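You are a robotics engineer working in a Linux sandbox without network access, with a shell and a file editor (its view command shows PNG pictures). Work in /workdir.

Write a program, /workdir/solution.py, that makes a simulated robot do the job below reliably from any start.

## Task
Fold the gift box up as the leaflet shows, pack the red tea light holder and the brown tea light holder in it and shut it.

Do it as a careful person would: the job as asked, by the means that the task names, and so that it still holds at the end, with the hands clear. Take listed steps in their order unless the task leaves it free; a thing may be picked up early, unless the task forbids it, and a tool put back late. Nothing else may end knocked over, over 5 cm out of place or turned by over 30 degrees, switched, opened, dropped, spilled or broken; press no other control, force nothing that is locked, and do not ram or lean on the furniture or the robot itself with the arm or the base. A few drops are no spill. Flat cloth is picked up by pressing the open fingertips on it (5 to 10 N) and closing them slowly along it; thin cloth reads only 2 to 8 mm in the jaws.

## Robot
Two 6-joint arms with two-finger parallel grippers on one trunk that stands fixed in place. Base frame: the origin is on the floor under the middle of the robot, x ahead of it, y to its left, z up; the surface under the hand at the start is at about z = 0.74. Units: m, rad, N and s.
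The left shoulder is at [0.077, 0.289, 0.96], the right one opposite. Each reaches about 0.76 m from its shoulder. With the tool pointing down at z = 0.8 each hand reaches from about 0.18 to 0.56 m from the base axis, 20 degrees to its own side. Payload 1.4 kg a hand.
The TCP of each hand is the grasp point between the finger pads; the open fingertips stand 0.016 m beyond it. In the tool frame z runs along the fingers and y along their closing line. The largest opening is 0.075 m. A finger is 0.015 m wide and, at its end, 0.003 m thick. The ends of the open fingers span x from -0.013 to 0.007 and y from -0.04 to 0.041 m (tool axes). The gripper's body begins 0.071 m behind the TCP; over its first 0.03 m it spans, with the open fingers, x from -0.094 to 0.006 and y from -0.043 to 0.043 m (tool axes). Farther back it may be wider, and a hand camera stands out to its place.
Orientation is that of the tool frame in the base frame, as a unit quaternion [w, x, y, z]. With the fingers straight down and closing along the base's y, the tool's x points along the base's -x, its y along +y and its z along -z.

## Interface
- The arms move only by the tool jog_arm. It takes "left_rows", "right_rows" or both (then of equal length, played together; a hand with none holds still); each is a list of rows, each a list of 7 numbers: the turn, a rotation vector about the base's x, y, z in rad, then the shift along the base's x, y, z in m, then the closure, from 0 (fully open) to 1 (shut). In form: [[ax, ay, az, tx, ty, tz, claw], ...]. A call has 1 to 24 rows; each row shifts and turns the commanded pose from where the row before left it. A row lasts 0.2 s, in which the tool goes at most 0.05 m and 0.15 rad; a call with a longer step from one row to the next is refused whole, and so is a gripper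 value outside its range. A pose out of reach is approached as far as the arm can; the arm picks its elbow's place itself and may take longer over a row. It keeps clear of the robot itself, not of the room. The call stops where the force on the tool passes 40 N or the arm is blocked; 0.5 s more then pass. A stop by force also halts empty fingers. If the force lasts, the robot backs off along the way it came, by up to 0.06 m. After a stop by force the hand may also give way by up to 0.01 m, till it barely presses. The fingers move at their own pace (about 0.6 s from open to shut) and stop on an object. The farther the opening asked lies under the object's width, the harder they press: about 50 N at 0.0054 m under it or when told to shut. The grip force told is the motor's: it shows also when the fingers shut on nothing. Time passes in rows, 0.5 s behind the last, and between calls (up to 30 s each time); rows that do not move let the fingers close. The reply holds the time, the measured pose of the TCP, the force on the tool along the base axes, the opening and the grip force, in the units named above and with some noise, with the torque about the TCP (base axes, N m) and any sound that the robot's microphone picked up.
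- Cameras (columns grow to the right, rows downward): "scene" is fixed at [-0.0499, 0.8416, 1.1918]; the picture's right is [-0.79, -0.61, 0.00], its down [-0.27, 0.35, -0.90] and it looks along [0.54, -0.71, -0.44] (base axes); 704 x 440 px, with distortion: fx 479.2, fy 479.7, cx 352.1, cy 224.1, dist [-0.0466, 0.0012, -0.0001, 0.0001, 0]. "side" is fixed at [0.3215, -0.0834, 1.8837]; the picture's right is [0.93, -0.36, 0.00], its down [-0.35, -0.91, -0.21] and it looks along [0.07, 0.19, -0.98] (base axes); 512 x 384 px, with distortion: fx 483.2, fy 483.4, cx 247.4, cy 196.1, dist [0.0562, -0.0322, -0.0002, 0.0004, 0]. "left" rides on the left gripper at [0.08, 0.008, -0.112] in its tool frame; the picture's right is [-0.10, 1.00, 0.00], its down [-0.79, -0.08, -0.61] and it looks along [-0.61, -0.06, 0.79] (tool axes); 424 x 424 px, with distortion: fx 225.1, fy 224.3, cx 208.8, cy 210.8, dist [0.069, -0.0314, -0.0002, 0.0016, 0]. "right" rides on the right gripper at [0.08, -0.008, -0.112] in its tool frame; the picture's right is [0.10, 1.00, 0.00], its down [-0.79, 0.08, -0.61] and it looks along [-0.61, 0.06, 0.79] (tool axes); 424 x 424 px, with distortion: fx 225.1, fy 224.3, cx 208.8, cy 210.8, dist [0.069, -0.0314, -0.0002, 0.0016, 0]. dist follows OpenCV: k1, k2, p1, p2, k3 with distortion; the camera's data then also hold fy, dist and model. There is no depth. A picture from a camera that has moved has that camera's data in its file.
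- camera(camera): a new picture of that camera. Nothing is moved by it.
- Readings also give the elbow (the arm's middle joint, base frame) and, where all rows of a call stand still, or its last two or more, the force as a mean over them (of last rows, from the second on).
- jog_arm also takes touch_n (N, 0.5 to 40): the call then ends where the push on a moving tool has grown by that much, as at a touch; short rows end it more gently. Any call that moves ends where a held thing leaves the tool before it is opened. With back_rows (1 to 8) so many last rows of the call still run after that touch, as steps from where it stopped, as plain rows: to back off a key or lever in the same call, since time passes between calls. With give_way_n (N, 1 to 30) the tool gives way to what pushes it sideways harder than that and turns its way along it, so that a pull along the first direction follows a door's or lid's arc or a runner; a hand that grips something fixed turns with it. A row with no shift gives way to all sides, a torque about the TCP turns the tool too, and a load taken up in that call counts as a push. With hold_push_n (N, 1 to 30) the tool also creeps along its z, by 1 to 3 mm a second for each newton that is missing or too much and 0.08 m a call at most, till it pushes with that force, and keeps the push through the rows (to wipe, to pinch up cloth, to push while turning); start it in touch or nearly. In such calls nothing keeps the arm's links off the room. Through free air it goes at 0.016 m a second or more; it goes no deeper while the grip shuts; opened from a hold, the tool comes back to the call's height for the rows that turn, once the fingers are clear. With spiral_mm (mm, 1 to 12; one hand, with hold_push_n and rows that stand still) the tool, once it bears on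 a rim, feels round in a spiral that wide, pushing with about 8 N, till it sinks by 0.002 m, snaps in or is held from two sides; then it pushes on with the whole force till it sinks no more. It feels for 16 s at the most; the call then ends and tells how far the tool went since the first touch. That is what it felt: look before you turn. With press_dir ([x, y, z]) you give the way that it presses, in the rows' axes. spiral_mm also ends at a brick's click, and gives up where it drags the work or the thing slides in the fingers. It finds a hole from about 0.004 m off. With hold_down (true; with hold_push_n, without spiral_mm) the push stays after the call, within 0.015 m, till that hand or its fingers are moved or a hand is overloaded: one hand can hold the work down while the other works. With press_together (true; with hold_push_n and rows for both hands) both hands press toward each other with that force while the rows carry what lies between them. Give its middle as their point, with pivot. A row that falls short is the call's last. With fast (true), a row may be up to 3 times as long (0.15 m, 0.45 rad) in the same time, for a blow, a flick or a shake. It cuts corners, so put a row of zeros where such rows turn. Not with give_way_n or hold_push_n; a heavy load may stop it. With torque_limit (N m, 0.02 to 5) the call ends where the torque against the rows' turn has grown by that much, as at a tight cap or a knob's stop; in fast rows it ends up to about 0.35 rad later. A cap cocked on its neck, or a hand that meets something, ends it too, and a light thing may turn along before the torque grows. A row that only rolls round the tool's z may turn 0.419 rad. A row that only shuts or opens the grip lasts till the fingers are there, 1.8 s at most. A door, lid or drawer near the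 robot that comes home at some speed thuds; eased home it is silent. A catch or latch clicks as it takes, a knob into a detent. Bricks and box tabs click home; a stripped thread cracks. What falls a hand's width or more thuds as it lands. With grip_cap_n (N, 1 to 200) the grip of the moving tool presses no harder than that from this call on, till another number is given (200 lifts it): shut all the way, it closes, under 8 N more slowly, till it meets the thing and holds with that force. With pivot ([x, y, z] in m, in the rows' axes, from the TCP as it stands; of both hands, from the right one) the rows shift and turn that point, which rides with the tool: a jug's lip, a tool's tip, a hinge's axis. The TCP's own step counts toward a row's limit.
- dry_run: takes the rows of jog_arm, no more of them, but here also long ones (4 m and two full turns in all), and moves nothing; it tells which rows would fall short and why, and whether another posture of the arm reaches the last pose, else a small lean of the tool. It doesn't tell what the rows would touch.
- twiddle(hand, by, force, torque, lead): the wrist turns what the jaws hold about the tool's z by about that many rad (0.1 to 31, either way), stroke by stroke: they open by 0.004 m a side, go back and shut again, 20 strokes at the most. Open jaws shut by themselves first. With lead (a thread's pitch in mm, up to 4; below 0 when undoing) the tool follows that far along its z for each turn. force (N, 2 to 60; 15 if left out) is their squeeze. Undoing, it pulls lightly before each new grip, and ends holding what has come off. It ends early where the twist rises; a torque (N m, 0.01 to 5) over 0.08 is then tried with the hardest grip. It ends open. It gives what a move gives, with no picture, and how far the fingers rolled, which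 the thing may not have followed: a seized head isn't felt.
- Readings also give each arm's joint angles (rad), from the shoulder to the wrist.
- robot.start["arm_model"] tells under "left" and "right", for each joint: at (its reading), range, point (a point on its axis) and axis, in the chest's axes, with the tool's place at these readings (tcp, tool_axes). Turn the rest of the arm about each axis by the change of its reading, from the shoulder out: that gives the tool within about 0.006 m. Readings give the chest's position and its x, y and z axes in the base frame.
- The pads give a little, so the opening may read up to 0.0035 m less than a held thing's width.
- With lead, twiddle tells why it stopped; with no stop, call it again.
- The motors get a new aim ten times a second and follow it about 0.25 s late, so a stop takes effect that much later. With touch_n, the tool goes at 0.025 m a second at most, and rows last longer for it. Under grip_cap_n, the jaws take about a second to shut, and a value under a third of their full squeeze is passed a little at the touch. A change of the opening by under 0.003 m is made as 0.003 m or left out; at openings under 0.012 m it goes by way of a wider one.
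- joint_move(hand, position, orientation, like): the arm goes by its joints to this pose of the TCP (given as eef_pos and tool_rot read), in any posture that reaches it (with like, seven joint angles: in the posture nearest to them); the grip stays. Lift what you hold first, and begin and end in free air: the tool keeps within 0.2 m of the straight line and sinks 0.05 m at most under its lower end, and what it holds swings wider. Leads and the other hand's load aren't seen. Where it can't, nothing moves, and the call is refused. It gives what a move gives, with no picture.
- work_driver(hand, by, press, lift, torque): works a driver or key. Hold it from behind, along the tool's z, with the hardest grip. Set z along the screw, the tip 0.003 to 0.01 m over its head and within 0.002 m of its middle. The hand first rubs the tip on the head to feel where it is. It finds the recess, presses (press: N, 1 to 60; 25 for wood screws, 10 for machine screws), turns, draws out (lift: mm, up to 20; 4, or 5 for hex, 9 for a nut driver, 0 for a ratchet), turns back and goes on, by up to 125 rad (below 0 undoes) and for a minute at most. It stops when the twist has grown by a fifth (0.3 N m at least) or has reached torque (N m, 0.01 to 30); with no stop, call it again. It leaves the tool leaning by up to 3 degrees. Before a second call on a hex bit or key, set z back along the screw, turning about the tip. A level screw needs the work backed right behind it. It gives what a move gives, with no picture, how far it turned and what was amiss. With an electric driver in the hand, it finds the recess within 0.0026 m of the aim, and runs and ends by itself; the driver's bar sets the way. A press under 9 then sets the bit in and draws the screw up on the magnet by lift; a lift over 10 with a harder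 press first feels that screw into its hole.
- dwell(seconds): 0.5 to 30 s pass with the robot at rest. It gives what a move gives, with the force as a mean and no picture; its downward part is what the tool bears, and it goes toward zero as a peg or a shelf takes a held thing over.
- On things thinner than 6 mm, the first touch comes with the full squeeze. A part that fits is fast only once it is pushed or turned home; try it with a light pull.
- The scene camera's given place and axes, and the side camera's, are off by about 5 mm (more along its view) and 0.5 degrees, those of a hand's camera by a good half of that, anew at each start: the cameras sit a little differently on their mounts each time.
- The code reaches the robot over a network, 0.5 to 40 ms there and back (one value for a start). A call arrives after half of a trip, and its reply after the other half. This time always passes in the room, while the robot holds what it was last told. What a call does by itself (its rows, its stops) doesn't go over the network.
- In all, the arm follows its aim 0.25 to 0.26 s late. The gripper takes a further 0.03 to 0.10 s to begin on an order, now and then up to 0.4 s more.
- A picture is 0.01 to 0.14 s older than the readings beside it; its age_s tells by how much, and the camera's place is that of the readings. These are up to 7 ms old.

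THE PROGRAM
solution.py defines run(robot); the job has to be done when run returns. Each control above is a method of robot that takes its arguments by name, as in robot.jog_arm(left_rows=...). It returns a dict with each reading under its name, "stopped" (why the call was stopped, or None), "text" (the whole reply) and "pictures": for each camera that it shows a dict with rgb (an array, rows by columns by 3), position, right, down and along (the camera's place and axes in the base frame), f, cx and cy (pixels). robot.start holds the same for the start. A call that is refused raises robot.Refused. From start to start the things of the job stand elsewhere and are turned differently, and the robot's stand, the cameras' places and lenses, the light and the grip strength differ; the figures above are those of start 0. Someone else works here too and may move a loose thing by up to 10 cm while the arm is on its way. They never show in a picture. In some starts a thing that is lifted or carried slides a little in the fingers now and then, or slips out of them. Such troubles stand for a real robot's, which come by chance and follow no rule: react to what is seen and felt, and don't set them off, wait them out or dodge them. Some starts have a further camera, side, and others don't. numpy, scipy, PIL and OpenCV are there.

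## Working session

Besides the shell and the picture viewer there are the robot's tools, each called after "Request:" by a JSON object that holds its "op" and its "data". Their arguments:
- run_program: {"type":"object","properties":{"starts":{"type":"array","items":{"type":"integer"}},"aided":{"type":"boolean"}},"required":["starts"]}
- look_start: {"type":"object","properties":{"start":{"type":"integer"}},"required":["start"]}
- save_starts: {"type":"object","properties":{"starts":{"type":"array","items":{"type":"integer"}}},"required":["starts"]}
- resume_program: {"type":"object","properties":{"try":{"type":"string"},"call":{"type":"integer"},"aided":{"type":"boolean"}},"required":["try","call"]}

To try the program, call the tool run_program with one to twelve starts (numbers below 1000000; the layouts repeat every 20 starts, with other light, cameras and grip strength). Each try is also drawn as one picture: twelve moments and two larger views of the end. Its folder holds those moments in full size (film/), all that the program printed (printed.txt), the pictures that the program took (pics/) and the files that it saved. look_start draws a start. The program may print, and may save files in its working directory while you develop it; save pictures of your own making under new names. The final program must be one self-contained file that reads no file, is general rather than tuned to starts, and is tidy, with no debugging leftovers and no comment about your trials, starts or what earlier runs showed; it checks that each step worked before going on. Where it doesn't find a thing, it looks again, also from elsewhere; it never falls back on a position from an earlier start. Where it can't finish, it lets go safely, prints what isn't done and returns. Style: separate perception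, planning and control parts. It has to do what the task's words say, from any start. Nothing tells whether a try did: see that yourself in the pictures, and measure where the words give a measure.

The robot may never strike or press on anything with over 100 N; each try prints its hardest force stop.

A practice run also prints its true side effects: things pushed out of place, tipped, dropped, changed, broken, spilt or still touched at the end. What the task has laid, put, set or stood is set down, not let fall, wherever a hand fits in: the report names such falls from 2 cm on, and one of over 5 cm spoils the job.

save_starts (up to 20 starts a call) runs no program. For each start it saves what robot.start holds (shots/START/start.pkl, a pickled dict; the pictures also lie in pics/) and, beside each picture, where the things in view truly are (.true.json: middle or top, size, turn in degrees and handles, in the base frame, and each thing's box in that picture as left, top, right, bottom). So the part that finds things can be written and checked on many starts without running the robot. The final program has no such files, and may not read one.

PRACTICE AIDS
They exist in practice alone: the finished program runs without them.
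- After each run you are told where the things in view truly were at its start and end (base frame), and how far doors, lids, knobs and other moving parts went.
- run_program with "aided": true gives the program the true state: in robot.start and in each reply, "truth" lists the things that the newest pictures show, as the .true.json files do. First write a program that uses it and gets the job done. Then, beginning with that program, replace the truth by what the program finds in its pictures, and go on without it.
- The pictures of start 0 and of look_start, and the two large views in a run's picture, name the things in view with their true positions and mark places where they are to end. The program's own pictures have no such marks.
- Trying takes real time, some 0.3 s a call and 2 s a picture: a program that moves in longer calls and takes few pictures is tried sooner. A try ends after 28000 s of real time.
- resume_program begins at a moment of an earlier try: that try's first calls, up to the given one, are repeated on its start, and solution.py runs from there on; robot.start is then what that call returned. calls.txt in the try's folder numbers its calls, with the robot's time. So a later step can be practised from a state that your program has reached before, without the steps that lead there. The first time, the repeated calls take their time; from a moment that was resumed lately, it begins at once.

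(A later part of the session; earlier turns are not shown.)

```bash
cd /workdir; cat > tools/l <<'E'
#!/bin/bash
# l RUN [from] [to] : compact log
awk -v a=${2:-0} -v b=${3:-99999} '{n=$1+0} (n>=a&&n<=b)||$1!~/^[0-9]/' /workdir/runs/$1/out.txt | sed 's/\[([0-9]*, .stops.*//; s/  */ /g; s/\[ /[/g; s/flip=//; s/pitch=/p/; s/along=/a/; s/roll=/r/; s/length=[0-9.]*, lead=[0-9.]*, //; s/np.float64//g' | cut -c1-${W:-170}
E
chmod +x tools/l; tools/l 050_start35 | grep -v " grip \| top "
```

```text
21 look l q0.93/0.98 j[-11 -7 11] err [-2 -3 -2]
21 look l q0.97/0.89 j[-1 3 -3] err [4 -4 -1]
21 look r q0.94/0.97 j[4 4 0] err [3 -6 -1]
21 look r q0.94/0.90 j[-1 0 -3] err [7 -3 0]
21 look l q0.94/0.89 j[3 4 3] err [7 -9 -1]
21 look l q0.81/0.96 j[0 -2 -1] err [7 -8 -1]
21 look r q0.85/0.98 j[-2 -2 1] err [9 -6 0]
21 look l q0.89/0.96 j[0 0 -1] err [9 -6 0]
21 look r q0.90/0.92 j[3 3 0] err [7 -8 -1]
21 look r q0.86/0.94 j[-1 1 0] err [7 -9 -1]
21 survey 220.0 [492.2 -219.7 740. ] [299.4 -262.9 740. ] | r [-154. -499.1 272.3] F[0 0 0] w75 | 
21 === MARK survey t 39 (368, 16, 0, 3.0, 0)
21 plan left 0.8 Stroke(1, p-12, a25, r38) None | r [-154. -499.1 272.3] F[0 0 0] w75 | 
24 look l q0.90/0.99 j[-2 4 -4] err [7 -10 -1]
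31 HALT stopped in row 11 (left hand): the arm was blocked (hand on something outside); the commanded pose is now the measured one | l [76.4 24.3 2.8] F[0 0 0] w56 | R17
33 look l q0.92/0.99 j[-2 -1 0] R16~2(17) err [9 -12 -1]
40 HALT stopped in row 11 (left hand): the arm was blocked (hand on something outside); the commanded pose is now the measured one | l [71.1 27. 2.5] F[0 0 0] w50 | R33
42 look l q0.90/0.99 j[9 0 0] R33~1(33) err [13 -11 -1]
49 HALT stopped in row 12 (left hand): the arm was blocked (hand on something outside); the commanded pose is now the measured one | l [66.8 23.2 4.5] F[0 0 0] w41 | R54
51 look l q0.23/0.81 j[0 0 0] R49~10(47) err [39 -11 0]
61 look l q0.76/0.97 j[11 2 0] R86~1(65) err [29 -12 -1]
61 === MARK S1 t 133 R65 (332, 15, 0, 2.0, 0)
61 slide left Pinch(name='far side', 1, p0, a30) [384. 32.] 30.0 0.9 | l [56.5 27.9 41.7] F[0 0 0] w74 | R65
64 look l q0.74/0.96 j[-1 0 1] R86~0(65) err [28 -12 -1]
72 look l q0.58/0.97 j[-14 -9 -5] R86~0(65) err [21 4 -1]
72 plan left 1.0 Stroke(-1, p0, a0, r38) None | l [74.8 20.7 88.8] F[0 0 -1] w74 | R65
74 look l q0.77/0.97 j[21 8 4] R85~0(65) err [14 -2 -1]
79 HALT stopped in row 2 (left hand): the force on the tool passed its limit at 40 N (the readings are from after the stop); the commanded pose is now the measured one | 
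81 look l q0.89/0.98 j[1 1 2] L2~3(0) R85~0(65) err [8 -8 -1]
86 HALT stopped in row 2 (left hand): the force on the tool passed its limit at 40 N (the readings are from after the stop); the commanded pose is now the measured one | 
88 look l q0.86/0.98 j[1 -1 0] L2~3(0) R85~0(65) err [8 -10 0]
97 look l q0.89/0.98 j[1 2 0] L17~2(17) R85~0(65) err [7 -12 -1]
106 look l q0.86/0.97 j[0 1 0] L30~2(34) R85~0(65) err [7 -13 -2]
115 look l q0.88/0.97 j[0 0 0] L44~1(47) R85~0(65) err [7 -12 -1]
124 look l q0.82/0.97 j[0 1 0] L60~1(63) R85~0(65) err [8 -13 -1]
134 look l q0.78/0.98 j[1 -1 0] L84~1(86) LF0~0(-8) LB0~0(-8) R85~0(64) err [7 -13 -1]
134 === MARK S2 t 261 L86 LB-8 LF-8 R64 (366, 39, 0, 29.0, 0)
134 plan right 0.9 Twist(name='near front ear', -1, p-12, limit=140.71884152352033) [4. 105. 1.5] | l [-42.9 0.6 40.6] F[0 0 0] w75 | L86 LB-8 LF-8 R64
137 look l q0.54/0.98 j[-2 -2 0] LF0~0(-8) LB-0~0(-8) R85~0(64) err [7 -11 0]
143 look r q0.55/0.96 j[1 -4 1] LF0~0(-8) LB-0~0(-8) R85~0(64) err [6 -11 -1]
149 turned 140.7 | r [-69.4 -56.1 33. ] F[-1 0 1] w2 | L83 LB-8 LF139 R64
153 look r q0.92/0.99 j[-1 0 -2] L82~1(83) LF84~1(83) LB-0~0(-8) R85~0(64) err [7 -11 -1]
154 === MARK E1 t 310 L83 LB-8 LF83 R64 (366, 39, 1, 29.0, 0)
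154 slide left Pinch(name='near side', -1, p0, a0) [330. -1.] 30.0 0.8 | l [-3.1 108.4 20.3] F[0 0 0] w0 | L83 LB-8 LF83 R64
158 look l q0.71/0.97 j[3 1 0] LB-0~0(-8) R85~0(64) err [7 -11 -1]
166 look l q0.73/0.98 j[0 0 0] L82~1(86) LB-0~0(-8) R85~0(64) err [7 -10 -1]
166 plan right 0.8 Twist(name='far front ear', 1, p0, limit=140.71884152352033) [54. 180. 1.5] | l [-91.2 -1.6 94.8] F[0 0 -1] w74 | L86 LB-8 LF83 R64
168 look l q0.58/0.98 j[0 -4 0] L82~1(86) LB-0~0(-8) R85~0(64) err [7 -8 -1]
175 look r q0.40/0.92 j[0 0 0] R85~0(64) err [7 -8 -1]
183 turned 140.7 | r [34.1 -46.1 13.2] F[-7 -13 36] w0 | L86 LB-8? LF83 R52
187 look r q0.55/0.98 j[-1 -1 -2] L82~0(86) R85~2(52) RF87~2(-1) err [8 -7 -1]
188 === MARK E2 t 391 L86 LB-8 LF83 R52 (322, 8, 1, 31.0, 0)
188 slide left Pinch(name='far side', 1, p0, a0) [312. 32.] -15.0 0.7 | l [52.8 180.7 22.8] F[0 0 0] w0 | L86 LB-8? LF83 R52
193 look l q0.30/0.86 j[0 0 0] L82~0(86) LB-0~0(-8) R85~2(52) RF87~2(-1) err [8 -7 -1]
203 look l q0.12/0.84 j[0 0 0] L82~0(86) LB-0~0(-8) R85~2(52) RF87~2(-1) err [-10 24 -46]
203 plan left 0.9 Twist(name='near back ear', -1, p0, limit=140.71884152352033) [54. -165. 1.5] | l [89.1 -1. 95.6] F[0 0 -1] w75 | L86 LB-8 LF83 R52
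206 look r q0.05/0.64 j[0 0 0] L82~0(86) LB-0~0(-8) R85~2(52) RF87~2(-1) err [-10 24 -46]
206 HITCH the box was not recognised | r [49.7 -167.8 62.2] F[0 0 0] w29 | L86 LB-8 LF83 R52
212 look l q0.58/0.95 j[46 41 0] L81~1(86) LF84~3(83) LB-0~0(-8) R85~4(52) RF88~3(-1) err [7 -7 -1]
212 slide left Pinch(name='far side', 1, p0, a0) [312. 32.] -15.0 0.7 | l [14.1 90.2 237. ] F[0 0 0] w75 | L86 LB-8 LF83 R52
215 look l q0.30/0.87 j[0 0 0] L81~1(86) LF84~3(83) LB-0~0(-8) R85~4(52) RF88~3(-1) err [7 -7 -1]
225 look l q0.11/0.84 j[0 0 0] L81~1(86) LF84~3(83) LB-0~0(-8) R85~4(52) RF88~3(-1) err [-11 24 -46]
225 plan left 0.9 Twist(name='near back ear', -1, p0, limit=140.71884152352033) [54. -165. 1.5] | l [89.6 -0.2 95.4] F[0 0 -1] w74 | L86 LB-8 LF83 R52
228 look r q0.09/0.64 j[0 0 0] L81~1(86) LF84~3(83) LB-0~0(-8) R85~4(52) RF88~3(-1) err [-11 24 -46]
228 HITCH the box was not recognised | r [51. -166.2 61.8] F[0 0 0] w33 | L86 LB-8 LF83 R52
234 look l q0.64/0.95 j[44 41 0] L83~1(86) LF85~3(83) LB-0~0(-8) R85~4(52) RF89~4(-1) err [6 -8 -1]
234 slide left Pinch(name='far side', 1, p0, a0) [312. 32.] -15.0 0.7 | l [12.3 88.9 236.4] F[0 0 0] w74 | L86 LB-8 LF83 R52
237 look l q0.31/0.86 j[0 0 0] LF85~3(83) LB-0~0(-8) R85~4(52) RF89~4(-1) err [6 -8 -1]
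247 look l q0.13/0.84 j[0 0 0] LF85~3(83) LB-0~0(-8) R85~4(52) RF89~4(-1) err [-12 23 -46]
247 plan left 0.9 Twist(name='near back ear', -1, p0, limit=140.71884152352033) [54. -165. 1.5] | l [90.2 0.4 94.5] F[0 0 0] w75 | L86 LB-8 LF83 R52
250 look r q0.03/0.63 j[0 0 0] LF85~3(83) LB-0~0(-8) R85~4(52) RF89~4(-1) err [-12 23 -46]
250 HITCH the box was not recognised | r [50. -167. 61.2] F[0 0 0] w27 | L86 LB-8 LF83 R52
256 look l q0.64/0.95 j[45 40 0] L83~1(86) LF85~3(83) LB-0~0(-8) R86~5(52) RF91~4(-1) err [6 -9 -1]
256 slide left Pinch(name='far side', 1, p0, a0) [312. 32.] -15.0 0.7 | l [13.9 90.1 235.5] F[0 0 0] w75 | L86 LB-8 LF83 R52
259 look l q0.60/0.88 j[-2 3 -1] LF84~2(83) LB-0~0(-8) R85~5(52) RF92~4(-1) err [8 -10 -1]
268 look l q0.10/0.84 j[0 0 0] LB-0~0(-8) R85~5(52) RF92~4(-1) err [-12 23 -46]
268 plan left 0.9 Twist(name='near back ear', -1, p0, limit=140.71884152352033) [54. -165. 1.5] | l [89.4 -1.1 96.6] F[0 0 -1] w74 | L86 LB-8 LF83 R52
271 look r q0.06/0.63 j[0 0 0] LB-0~0(-8) R85~5(52) RF92~4(-1) err [-12 23 -46]
271 HITCH the box was not recognised | r [51.1 -164.4 59.2] F[0 0 0] w24 | L86 LB-8 LF83 R52
277 look l q0.63/0.95 j[46 41 1] L84~1(86) LF85~3(83) LB-0~0(-8) R85~5(52) RF93~4(-1) err [6 -10 -1]
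277 slide left Pinch(name='far side', 1, p0, a0) [312. 32.] -15.0 0.7 | l [14.9 89.9 237. ] F[0 0 0] w74 | L86 LB-8 LF83 R52
280 look l q0.45/0.87 j[0 0 0] LF85~3(83) LB-0~0(-8) R85~5(52) RF93~4(-1) err [6 -10 -1]
291 look l q0.11/0.84 j[0 0 0] LF85~3(83) LB-0~0(-8) R85~5(52) RF93~4(-1) err [-12 23 -46]
291 plan left 0.9 Twist(name='near back ear', -1, p0, limit=140.71884152352033) [54. -165. 1.5] | l [89.6 -0.8 95.6] F[0 0 -1] w75 | L86 LB-8 LF83 R52
294 look r q0.08/0.63 j[0 0 0] LF85~3(83) LB-0~0(-8) R85~5(52) RF93~4(-1) err [-12 23 -46]
294 HITCH the box was not recognised | r [51. -166.7 60.7] F[0 0 0] w33 | L86 LB-8 LF83 R52
300 look l q0.63/0.95 j[44 42 0] L84~1(86) LF85~3(83) LB-0~0(-8) R84~5(52) RF94~4(-1) err [7 -9 -1]
300 slide left Pinch(name='far side', 1, p0, a0) [312. -1.] -15.0 0.7 | l [12.2 90.2 235.5] F[0 0 0] w75 | L86 LB-8 LF83 R52
303 look l q0.45/0.87 j[0 0 0] LF85~3(83) LB-0~0(-8) R84~5(52) RF94~4(-1) err [7 -9 -1]
314 look l q0.11/0.82 j[0 0 0] LF85~3(83) LB-0~0(-8) R84~5(52) RF94~4(-1) err [-13 -10 -47]
314 plan left 0.9 Twist(name='near back ear', -1, p0, limit=140.71884152352033) [54. -165. 1.5] | l [89.2 -2. 96.6] F[0 0 -2] w75 | L86 LB-8 LF83 R52
317 look r q0.05/0.51 j[0 0 0] LF85~3(83) R84~5(52?) RF94~4(-1) err [-13 -10 -47]
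317 HITCH the box was not recognised | r [48.5 -165.3 61.5] F[0 0 0] w32 | L86 LB-8? LF83 R52?
323 look l q0.62/0.95 j[29 14 0] L84~1(86) LF85~3(83) LB-0~0(-8) R84~6(52) RF94~4(-1) err [6 -10 -1]
UNFINISHED the near back ear is not folded in
323 === MARK fail t 671 L86 LB-8 LF83 R52 (325, 9, 0, 32.0, 0)
wall 324 clock 670.9 n 324
```

```bash
cd /workdir && wc -l src/*.py dev/*.py tools/*
```

```text
   210 src/10_geometry.py
   124 src/20_box.py
   438 src/30_tracker.py
   100 src/40_scene.py
   656 src/50_planning.py
   187 src/60_control.py
   500 src/70_job.py
    33 dev/armerr.py
    27 dev/armfit.py
    69 dev/ba.py
   105 dev/base.py
    13 dev/coll.py
    29 dev/collfit.py
    80 dev/exp.py
    47 dev/fit0.py
    17 dev/fr.py
    88 dev/harness.py
    14 dev/land.py
  2215 dev/lib.py
    80 dev/mental.py
     9 dev/ortho.py
    21 dev/stiff.py
    23 dev/sv.py
    17 dev/t1.py
    25 dev/tips.py
    27 dev/tuck_ok.py
    17 dev/viz.py
     5 tools/build.py
     3 tools/l
    15 tools/mont.py
     2 tools/o
     2 tools/r
  5198 total
```

```bash
cd /workdir && cat src/00* src/10_geometry.py src/20_box.py 2>/dev/null
```

```text
"""Fold a mailer box from its flat blank, pack two tea light holders and shut it.

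Lengths are in millimetres, forces in newtons and named angles in degrees; they are
converted at the robot's interface.  The file has four parts: models, perception,
planning and control, followed by the steps of the job.
"""
from contextlib import suppress
from copy import deepcopy
from dataclasses import dataclass, field, replace
from itertools import product

import cv2
import numpy as np
from scipy.ndimage import distance_transform_edt, map_coordinates
from scipy.optimize import brentq
from scipy.spatial import cKDTree
from scipy.spatial.transform import Rotation


class Unfinished(Exception):
    """A step could not be completed; the text says which."""


def note(*words):
    """Report progress."""
    print(*words)


# ======================================================================================
# Models: geometry, the arms and the box
# ======================================================================================

SIDES = ("left", "right")
TABLE = 740.0
X, Y, Z = np.eye(3)


def unit(v):
    return v / np.maximum(np.linalg.norm(v, axis=-1, keepdims=True), 1e-12)


def dot(a, b):
    return (a * b).sum(-1)


def turn(axis, radians):
    """Rotation matrices about one unit axis, for any array of angles."""
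    a = np.asarray(radians, float)[..., None, None]
    k = np.array([[0, -axis[2], axis[1]], [axis[2], 0, -axis[0]], [-axis[1], axis[0], 0]])
    return np.eye(3) + np.sin(a) * k + (1 - np.cos(a)) * (k @ k)


def spin(axis, degrees):
    return turn(axis, np.radians(degrees))


def rotation_vector(matrix):
    return Rotation.from_matrix(matrix).as_rotvec()


def rotate(matrix, v):
    return (matrix @ np.asarray(v, float)[..., None])[..., 0]


def frame(rotation=np.eye(3), origin=(0, 0, 0)):
    rotation, origin = np.asarray(rotation, float), np.asarray(origin, float)
    pose = np.zeros(np.broadcast_shapes(rotation.shape[:-2], origin.shape[:-1]) + (4, 4))
    pose[..., :3, :3], pose[..., :3, 3], pose[..., 3, 3] = rotation, origin, 1
    return pose


def pivot(rotation, point):
    """The motion that turns about a point."""
    return frame(rotation, point - rotate(rotation, point))


def inverse(pose):
    back = np.swapaxes(pose[..., :3, :3], -1, -2)
    return frame(back, -rotate(back, pose[..., :3, 3]))


def place(pose, point):
    """Points carried by poses, broadcast one to one."""
    return rotate(pose[..., :3, :3], point) + pose[..., :3, 3]


def carry(pose, points):
    """A list of points carried by each of the poses."""
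    return np.asarray(points, float) @ np.swapaxes(pose[..., :3, :3], -1, -2) + pose[..., None, :3, 3]


def polar(radius, degrees):
    a = np.radians(degrees)
    return np.array([radius * np.cos(a), radius * np.sin(a)])


# The hand in its tool frame.  The fingers' straight edge faces the camera (+x).
OPEN = 75.0
TIP_Z = 16.0
TIP_X = 5.4
# Spheres round the hand: x, y, z, radius, whether it rides on a finger; mirrored in y.
HAND_SPHERES = [(0, 1, 11, 5, 1), (-3, 2, 0, 8, 1), (4, 5, -15, 9, 1), (3, 7, -35, 13, 1), (5, 23, -54, 12, 1),
                (-15, 4, -14, 8, 1), (-30, 10, -30, 11, 1), (-52, 10, -42, 11, 1), (-72, 14, -53, 11, 1),
                (-20, 16, -46, 12, 1), (-45, 24, -57, 13, 1), (-90, 20, -61, 14, 1),
                (-3, 46, -92, 12, 0), (-91, 43, -84, 13, 0), (-46, 34, -111, 14, 0), (-42, 0, -158, 37, 0),
                (-46, 0, -170, 39, 0), (88, 0, -128, 22, 0), (23, 0, -130, 18, 0), (-99, 0, -114, 13, 0)]
WRIST_SPHERES = [(-71, 0, -7, 48), (-17, 0, -51, 50), (0, 0, -91, 57)]
FOREARM_SPHERES = [(14, 0, -64, 34), (-6, 0, -129, 43), (0, 0, -180, 45), (10, 0, -230, 45), (60, 0, -245, 45)]
UPPER_ARM_SPHERES = [(0, 0, -60, 46), (0, 0, -125, 44)]
_HAND = np.array(HAND_SPHERES + [(x, -y, z, r, f) for x, y, z, r, f in HAND_SPHERES if y], float)
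SPHERE_RADII = np.r_[_HAND[:, 3], [s[3] for s in WRIST_SPHERES + FOREARM_SPHERES + UPPER_ARM_SPHERES]]
BULKY = (SPHERE_RADII > 12) | (SPHERE_RADII == 5)


def fingertip(finger, opening):
    """The inner tip corner of finger +1 or -1 (0: between the two) in the tool frame."""
    finger, opening = np.broadcast_arrays(finger, opening)
    return np.stack([np.full(opening.shape, TIP_X - 2), finger * opening / 2,
                     np.full(opening.shape, TIP_Z)], -1)


def hand_spheres(opening):
    spread = np.asarray(opening, float)[..., None, None] / 2
    return _HAND[:, :3] + spread * (np.sign(_HAND[:, 1]) * _HAND[:, 4])[:, None] * Y


class Arm:
    """Kinematics and springiness of one arm; all methods take arrays of poses or joints."""

    JOINTS = [0, 1, 3, 4, 5, 6]
    STIFFNESS = np.array([80e3, 80e3, 80e3, 10e3, 10e3, 10e3])
    FLEX = 0.08     # what the links give unread, as a share of what the motors give

    def __init__(self, model, chest):
        points = 1000 * np.array(model["point"])[self.JOINTS]
        axes = unit(np.array(model["axis"])[self.JOINTS])
        axes_of_tool = Rotation.from_matrix(np.array(model["tool_axes"]).T).as_matrix()
        tool = frame(axes_of_tool, 1000 * np.array(model["tcp"]))
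        for j, angle in enumerate(np.array(model["at"])[self.JOINTS]):
            back = pivot(turn(axes[j], -angle), points[j])
            points[j + 1:] = carry(back, points[j + 1:])
            axes[j + 1:] = axes[j + 1:] @ back[:3, :3].T
            tool = back @ tool
        shift = 1000 * np.array(chest)
        self.points, self.axes, self.tool = points + shift, axes, frame(origin=shift) @ tool
        self.limits = np.array(model["range"])[self.JOINTS]
        self.wrist = np.r_[self.points[5, 0], self.points[4, 1:]]

    def links(self, q):
        motions, motion = [], np.eye(4)
        for j in range(6):
            motion = motion @ pivot(turn(self.axes[j], q[..., j]), self.points[j])
            motions.append(motion)
        return np.stack(motions, -3)

    def pose(self, q):
        return self.links(q)[..., 5, :, :] @ self.tool

    def joint_lines(self, q):
        links = self.links(q)
        return rotate(links[..., :3, :3], self.axes), place(links, self.points)

    def solve(self, pose):
        """Joint angles in the elbow-up posture; NaN where the pose is out of reach."""
        points, axes = self.points, self.axes
        motion = pose @ inverse(self.tool)
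        reach = place(motion, self.wrist) - points[0]
        azimuth = np.arctan2(reach[..., 1], reach[..., 0])
        unswing = turn(Z, -azimuth)
        attitude = unswing @ motion[..., :3, :3]
        roll_axis = rotate(attitude, axes[5])
        bend = np.arccos(np.clip(roll_axis[..., 1] * axes[5, 1], -1, 1))
        bent = turn(axes[4], bend)
        v = rotate(bent, axes[5])
        pitch = np.arctan2(roll_axis[..., 0], roll_axis[..., 2]) - np.arctan2(v[..., 0], v[..., 2])
        pitched = turn(Y, pitch)
        rest = np.swapaxes(pitched @ bent, -1, -2) @ attitude
        roll = np.arctan2(rest[..., 0, 2], rest[..., 0, 0]) * axes[5, 1]
        end = rotate(unswing, reach) + points[0] - rotate(pitched, self.wrist - points[3]) - points[1]
        upper, fore = points[2] - points[1], points[3] - points[2]
        a, b = np.hypot(upper[0], upper[2]), np.hypot(fore[0], fore[2])
        cosine = (end[..., 0] ** 2 + end[..., 2] ** 2 - a * a - b * b) / (2 * a * b)
        fold = np.arccos(np.where(abs(cosine) < 0.985, cosine, np.nan))
        elbow = fold - np.arctan2(fore[0], fore[2])
        shoulder = np.arctan2(end[..., 0], end[..., 2]) - np.arctan2(b * np.sin(fold), a + b * np.cos(fold))
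        wrist = (pitch - shoulder - elbow + np.pi) % (2 * np.pi) - np.pi
        return np.stack([azimuth * axes[0, 2], shoulder, elbow, wrist, bend, roll], -1)

    def margin(self, q):
        """Radians left to the nearest joint limit or to the stretched elbow."""
        room = np.minimum(q - self.limits[:, 0], self.limits[:, 1] - q).min(-1)
        return np.nan_to_num(np.minimum(room, q[..., 2] - 0.5), nan=-1.0)

    def leverage(self, q, point):
        """Joint torques per newton exerted at a point: one row for each joint."""
        axes, points = self.joint_lines(q)
        return np.cross(axes, np.asarray(point)[..., None, :] - points)

    def lead(self, q, point, force):
        """How far the joints' aim has to run ahead for the hand to exert a force at a point."""
        return rotate(self.leverage(q, point), force) / self.STIFFNESS * (1 + self.FLEX)

    def spheres(self, q, opening):
        """Centres of the spheres that enclose the hand and the arm."""
        links = self.links(q)
        return np.concatenate([
            carry(links[..., 5, :, :] @ self.tool, hand_spheres(opening)),
            carry(links[..., 3, :, :], self.wrist + np.array(WRIST_SPHERES)[:, :3]),
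            carry(links[..., 2, :, :], self.points[3] + np.array(FOREARM_SPHERES)[:, :3]),
            carry(links[..., 1, :, :], self.points[2] + np.array(UPPER_ARM_SPHERES)[:, :3])], -2)


# The blank lies in its own frame: origin in the middle of the floor, half way through the
# card, the lid towards +y.  "near" parts lie towards -x, "far" parts towards +x.
HALF_CARD = 1.5


@dataclass
class Panel:
    parent: str
    hinge: tuple        # middle of the crease
    outward: tuple      # from the crease into the panel
    outline: list       # corners; the edge from the last to the first is the crease


def _mirrored(corners):
    return [(-x, y) for x, y in corners]


def _both_ways(corners):
    return corners + _mirrored(corners)[::-1]


def _panels():
    panels = {"floor": Panel(None, (0, 0), (1, 0), _both_ways([(86.5, -81.8), (86.5, 81.8)]))}
    for name, parent, y, way, corners in (
            ("front wall", "floor", -81.8, -1, [(86.5, -81.8), (87.6, -86), (87.6, -130)]),
            ("wall top", "front wall", -130, -1, [(84, -130), (83.7, -136.6)]),
            ("inner wall", "wall top", -136.6, -1,
             [(83.7, -136.6), (81, -182), (67, -182), (65, -185), (33, -185), (31, -182)]),
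            ("back wall", "floor", 81.8, 1, [(86.5, 81.8), (86.5, 129.7)]),
            ("lid", "back wall", 129.7, 1, [(82.5, 129.7), (82.5, 282.2)]),
            ("flap", "lid", 282.2, 1, [(77.5, 282.2), (65.8, 321.5)])):
        panels[name] = Panel(parent, (0, y), (0, way), _both_ways(corners))
    for end, way in (("near", -1), ("far", 1)):
        for name, parent, hinge, outward, corners in (
                ("side", "floor", (86.5, 0), (1, 0),
                 [(86.5, -78.3), (134.4, -78.3), (134.4, 78.3), (86.5, 78.3)]),
                ("front ear", end + " side", (111, -78.3), (0, -1),
                 [(89.8, -78.3), (89.8, -137.9), (122.4, -137.9), (132.5, -118), (132.5, -78.3)]),
                ("back ear", end + " side", (111, 78.3), (0, 1),
                 [(89.5, 78.3), (89.5, 133.4), (122.5, 133.4), (132.5, 113.4), (132.5, 78.3)]),
                ("wing", "lid", (82.5, 215), (1, 0),
                 [(82.5, 135.5), (91.7, 137.7), (103.2, 147.3), (113.3, 161.8), (122.2, 179.3),
                  (122.2, 259.6), (82.5, 275.5)])):
            panels[f"{end} {name}"] = Panel(parent, (way * hinge[0], hinge[1]),
                                            (way * outward[0], outward[1]),
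                                            corners if way > 0 else _mirrored(corners))
    return panels


class Blank:
    """The panels of the box, hinged to one another, and points along their edges."""

    SLOT = (29.5, 66.0, -75.0)

    def __init__(self):
        self.panels = _panels()
        self.names = list(self.panels)
        self.index = {name: i for i, name in enumerate(self.names)}
        self.parent = np.array([self.index.get(p.parent, 0) for p in self.panels.values()])
        self.origin = np.array([(*p.hinge, 0) for p in self.panels.values()], float)
        self.outward = np.array([(*p.outward, 0) for p in self.panels.values()], float)
        self.axis = np.cross(self.outward, Z)
        self.corners = [np.c_[p.outline, np.zeros(len(p.outline))] for p in self.panels.values()]
        self.moved_by = np.zeros((len(self.names),) * 2, bool)
        for i in range(1, len(self.names)):
            self.moved_by[i] = self.moved_by[self.parent[i]]
            self.moved_by[i, i] = True
        self.corner = np.array([-140.0, -190.0])
        self.labels = np.full((1040, 560), -1, np.int16)
        for i, panel in enumerate(self.panels.values()):
            pixels = np.round((np.array(panel.outline) - self.corner) * 2).astype(np.int32)
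            cv2.fillPoly(self.labels, [pixels], i)
        self._sample_edges()
        rows, columns = np.mgrid[3:1040:16, 3:560:16].reshape(2, -1)
        inside = self.labels[rows, columns] >= 0
        self.face_panel = self.labels[rows, columns][inside]
        self.face_point = np.c_[np.c_[columns, rows][inside] / 2 + self.corner, np.zeros(inside.sum())]

    def _sample_edges(self, spacing=3.0):
        samples = []
        for i, corners in enumerate(self.corners):
            for k, (a, b) in enumerate(zip(corners, np.roll(corners, -1, 0))):
                length = np.linalg.norm(b - a)
                along, crease = (b - a) / length, k == len(corners) - 1 and i > 0
                out = np.cross(along, Z)
                out = -out if self.label_at(((a + b) / 2 + 1.2 * out)[:2]) == i else out
                for point in a + np.arange(2.5, length - 2, spacing)[:, None] * along:
                    if crease or (i > 0 and self.label_at((point + out)[:2]) < 0):
                        samples.append((i, crease, point, out))
        for x in np.arange(self.SLOT[0] + 3, self.SLOT[1] - 2, spacing):
            samples += [(0, True, np.array([way * x, self.SLOT[2], 0]), Y) for way in (-1, 1)]
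        self.edge_panel, self.edge_crease, self.edge_point, self.edge_out = map(np.array, zip(*samples))

    def label_at(self, xy):
        cell = np.nan_to_num(np.round((xy - self.corner) * 2)).clip(0, (559, 1039)).astype(int)
        return self.labels[cell[..., 1], cell[..., 0]]

    def fold(self, box, radians):
        """For each panel, the motion from the flat blank's frame to the base frame."""
        poses = [box]
        for i in range(1, len(self.names)):
            poses.append(poses[self.parent[i]] @ pivot(turn(self.axis[i], radians[i]), self.origin[i]))
        return np.array(poses)

    def crease_frame(self, poses, name):
        """Frame on a crease, fixed to the parent panel: x outward, y along the crease, z inward."""
        i = self.index[name]
        axes = np.c_[self.outward[i], -self.axis[i], Z]
        return poses[self.parent[i]] @ frame(axes, self.origin[i])

    def first_hit(self, poses, eye, targets):
        """The panel that each sight line meets first (-1: none), and the share of the way there."""
        back = inverse(poses)
        start = place(back, eye)[:, None]
        way = carry(back, targets) - start
        share = -start[..., 2] / np.where(abs(way[..., 2]) < 1e-9, 1e-9, way[..., 2])
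        label = self.label_at(start[..., :2] + share[..., None] * way[..., :2])
        share = np.where((label == np.arange(len(poses))[:, None]) & (share > 0), share, np.inf)
        return np.where(np.isfinite(share.min(0)), share.argmin(0), -1), share.min(0)


BLANK = Blank()
```

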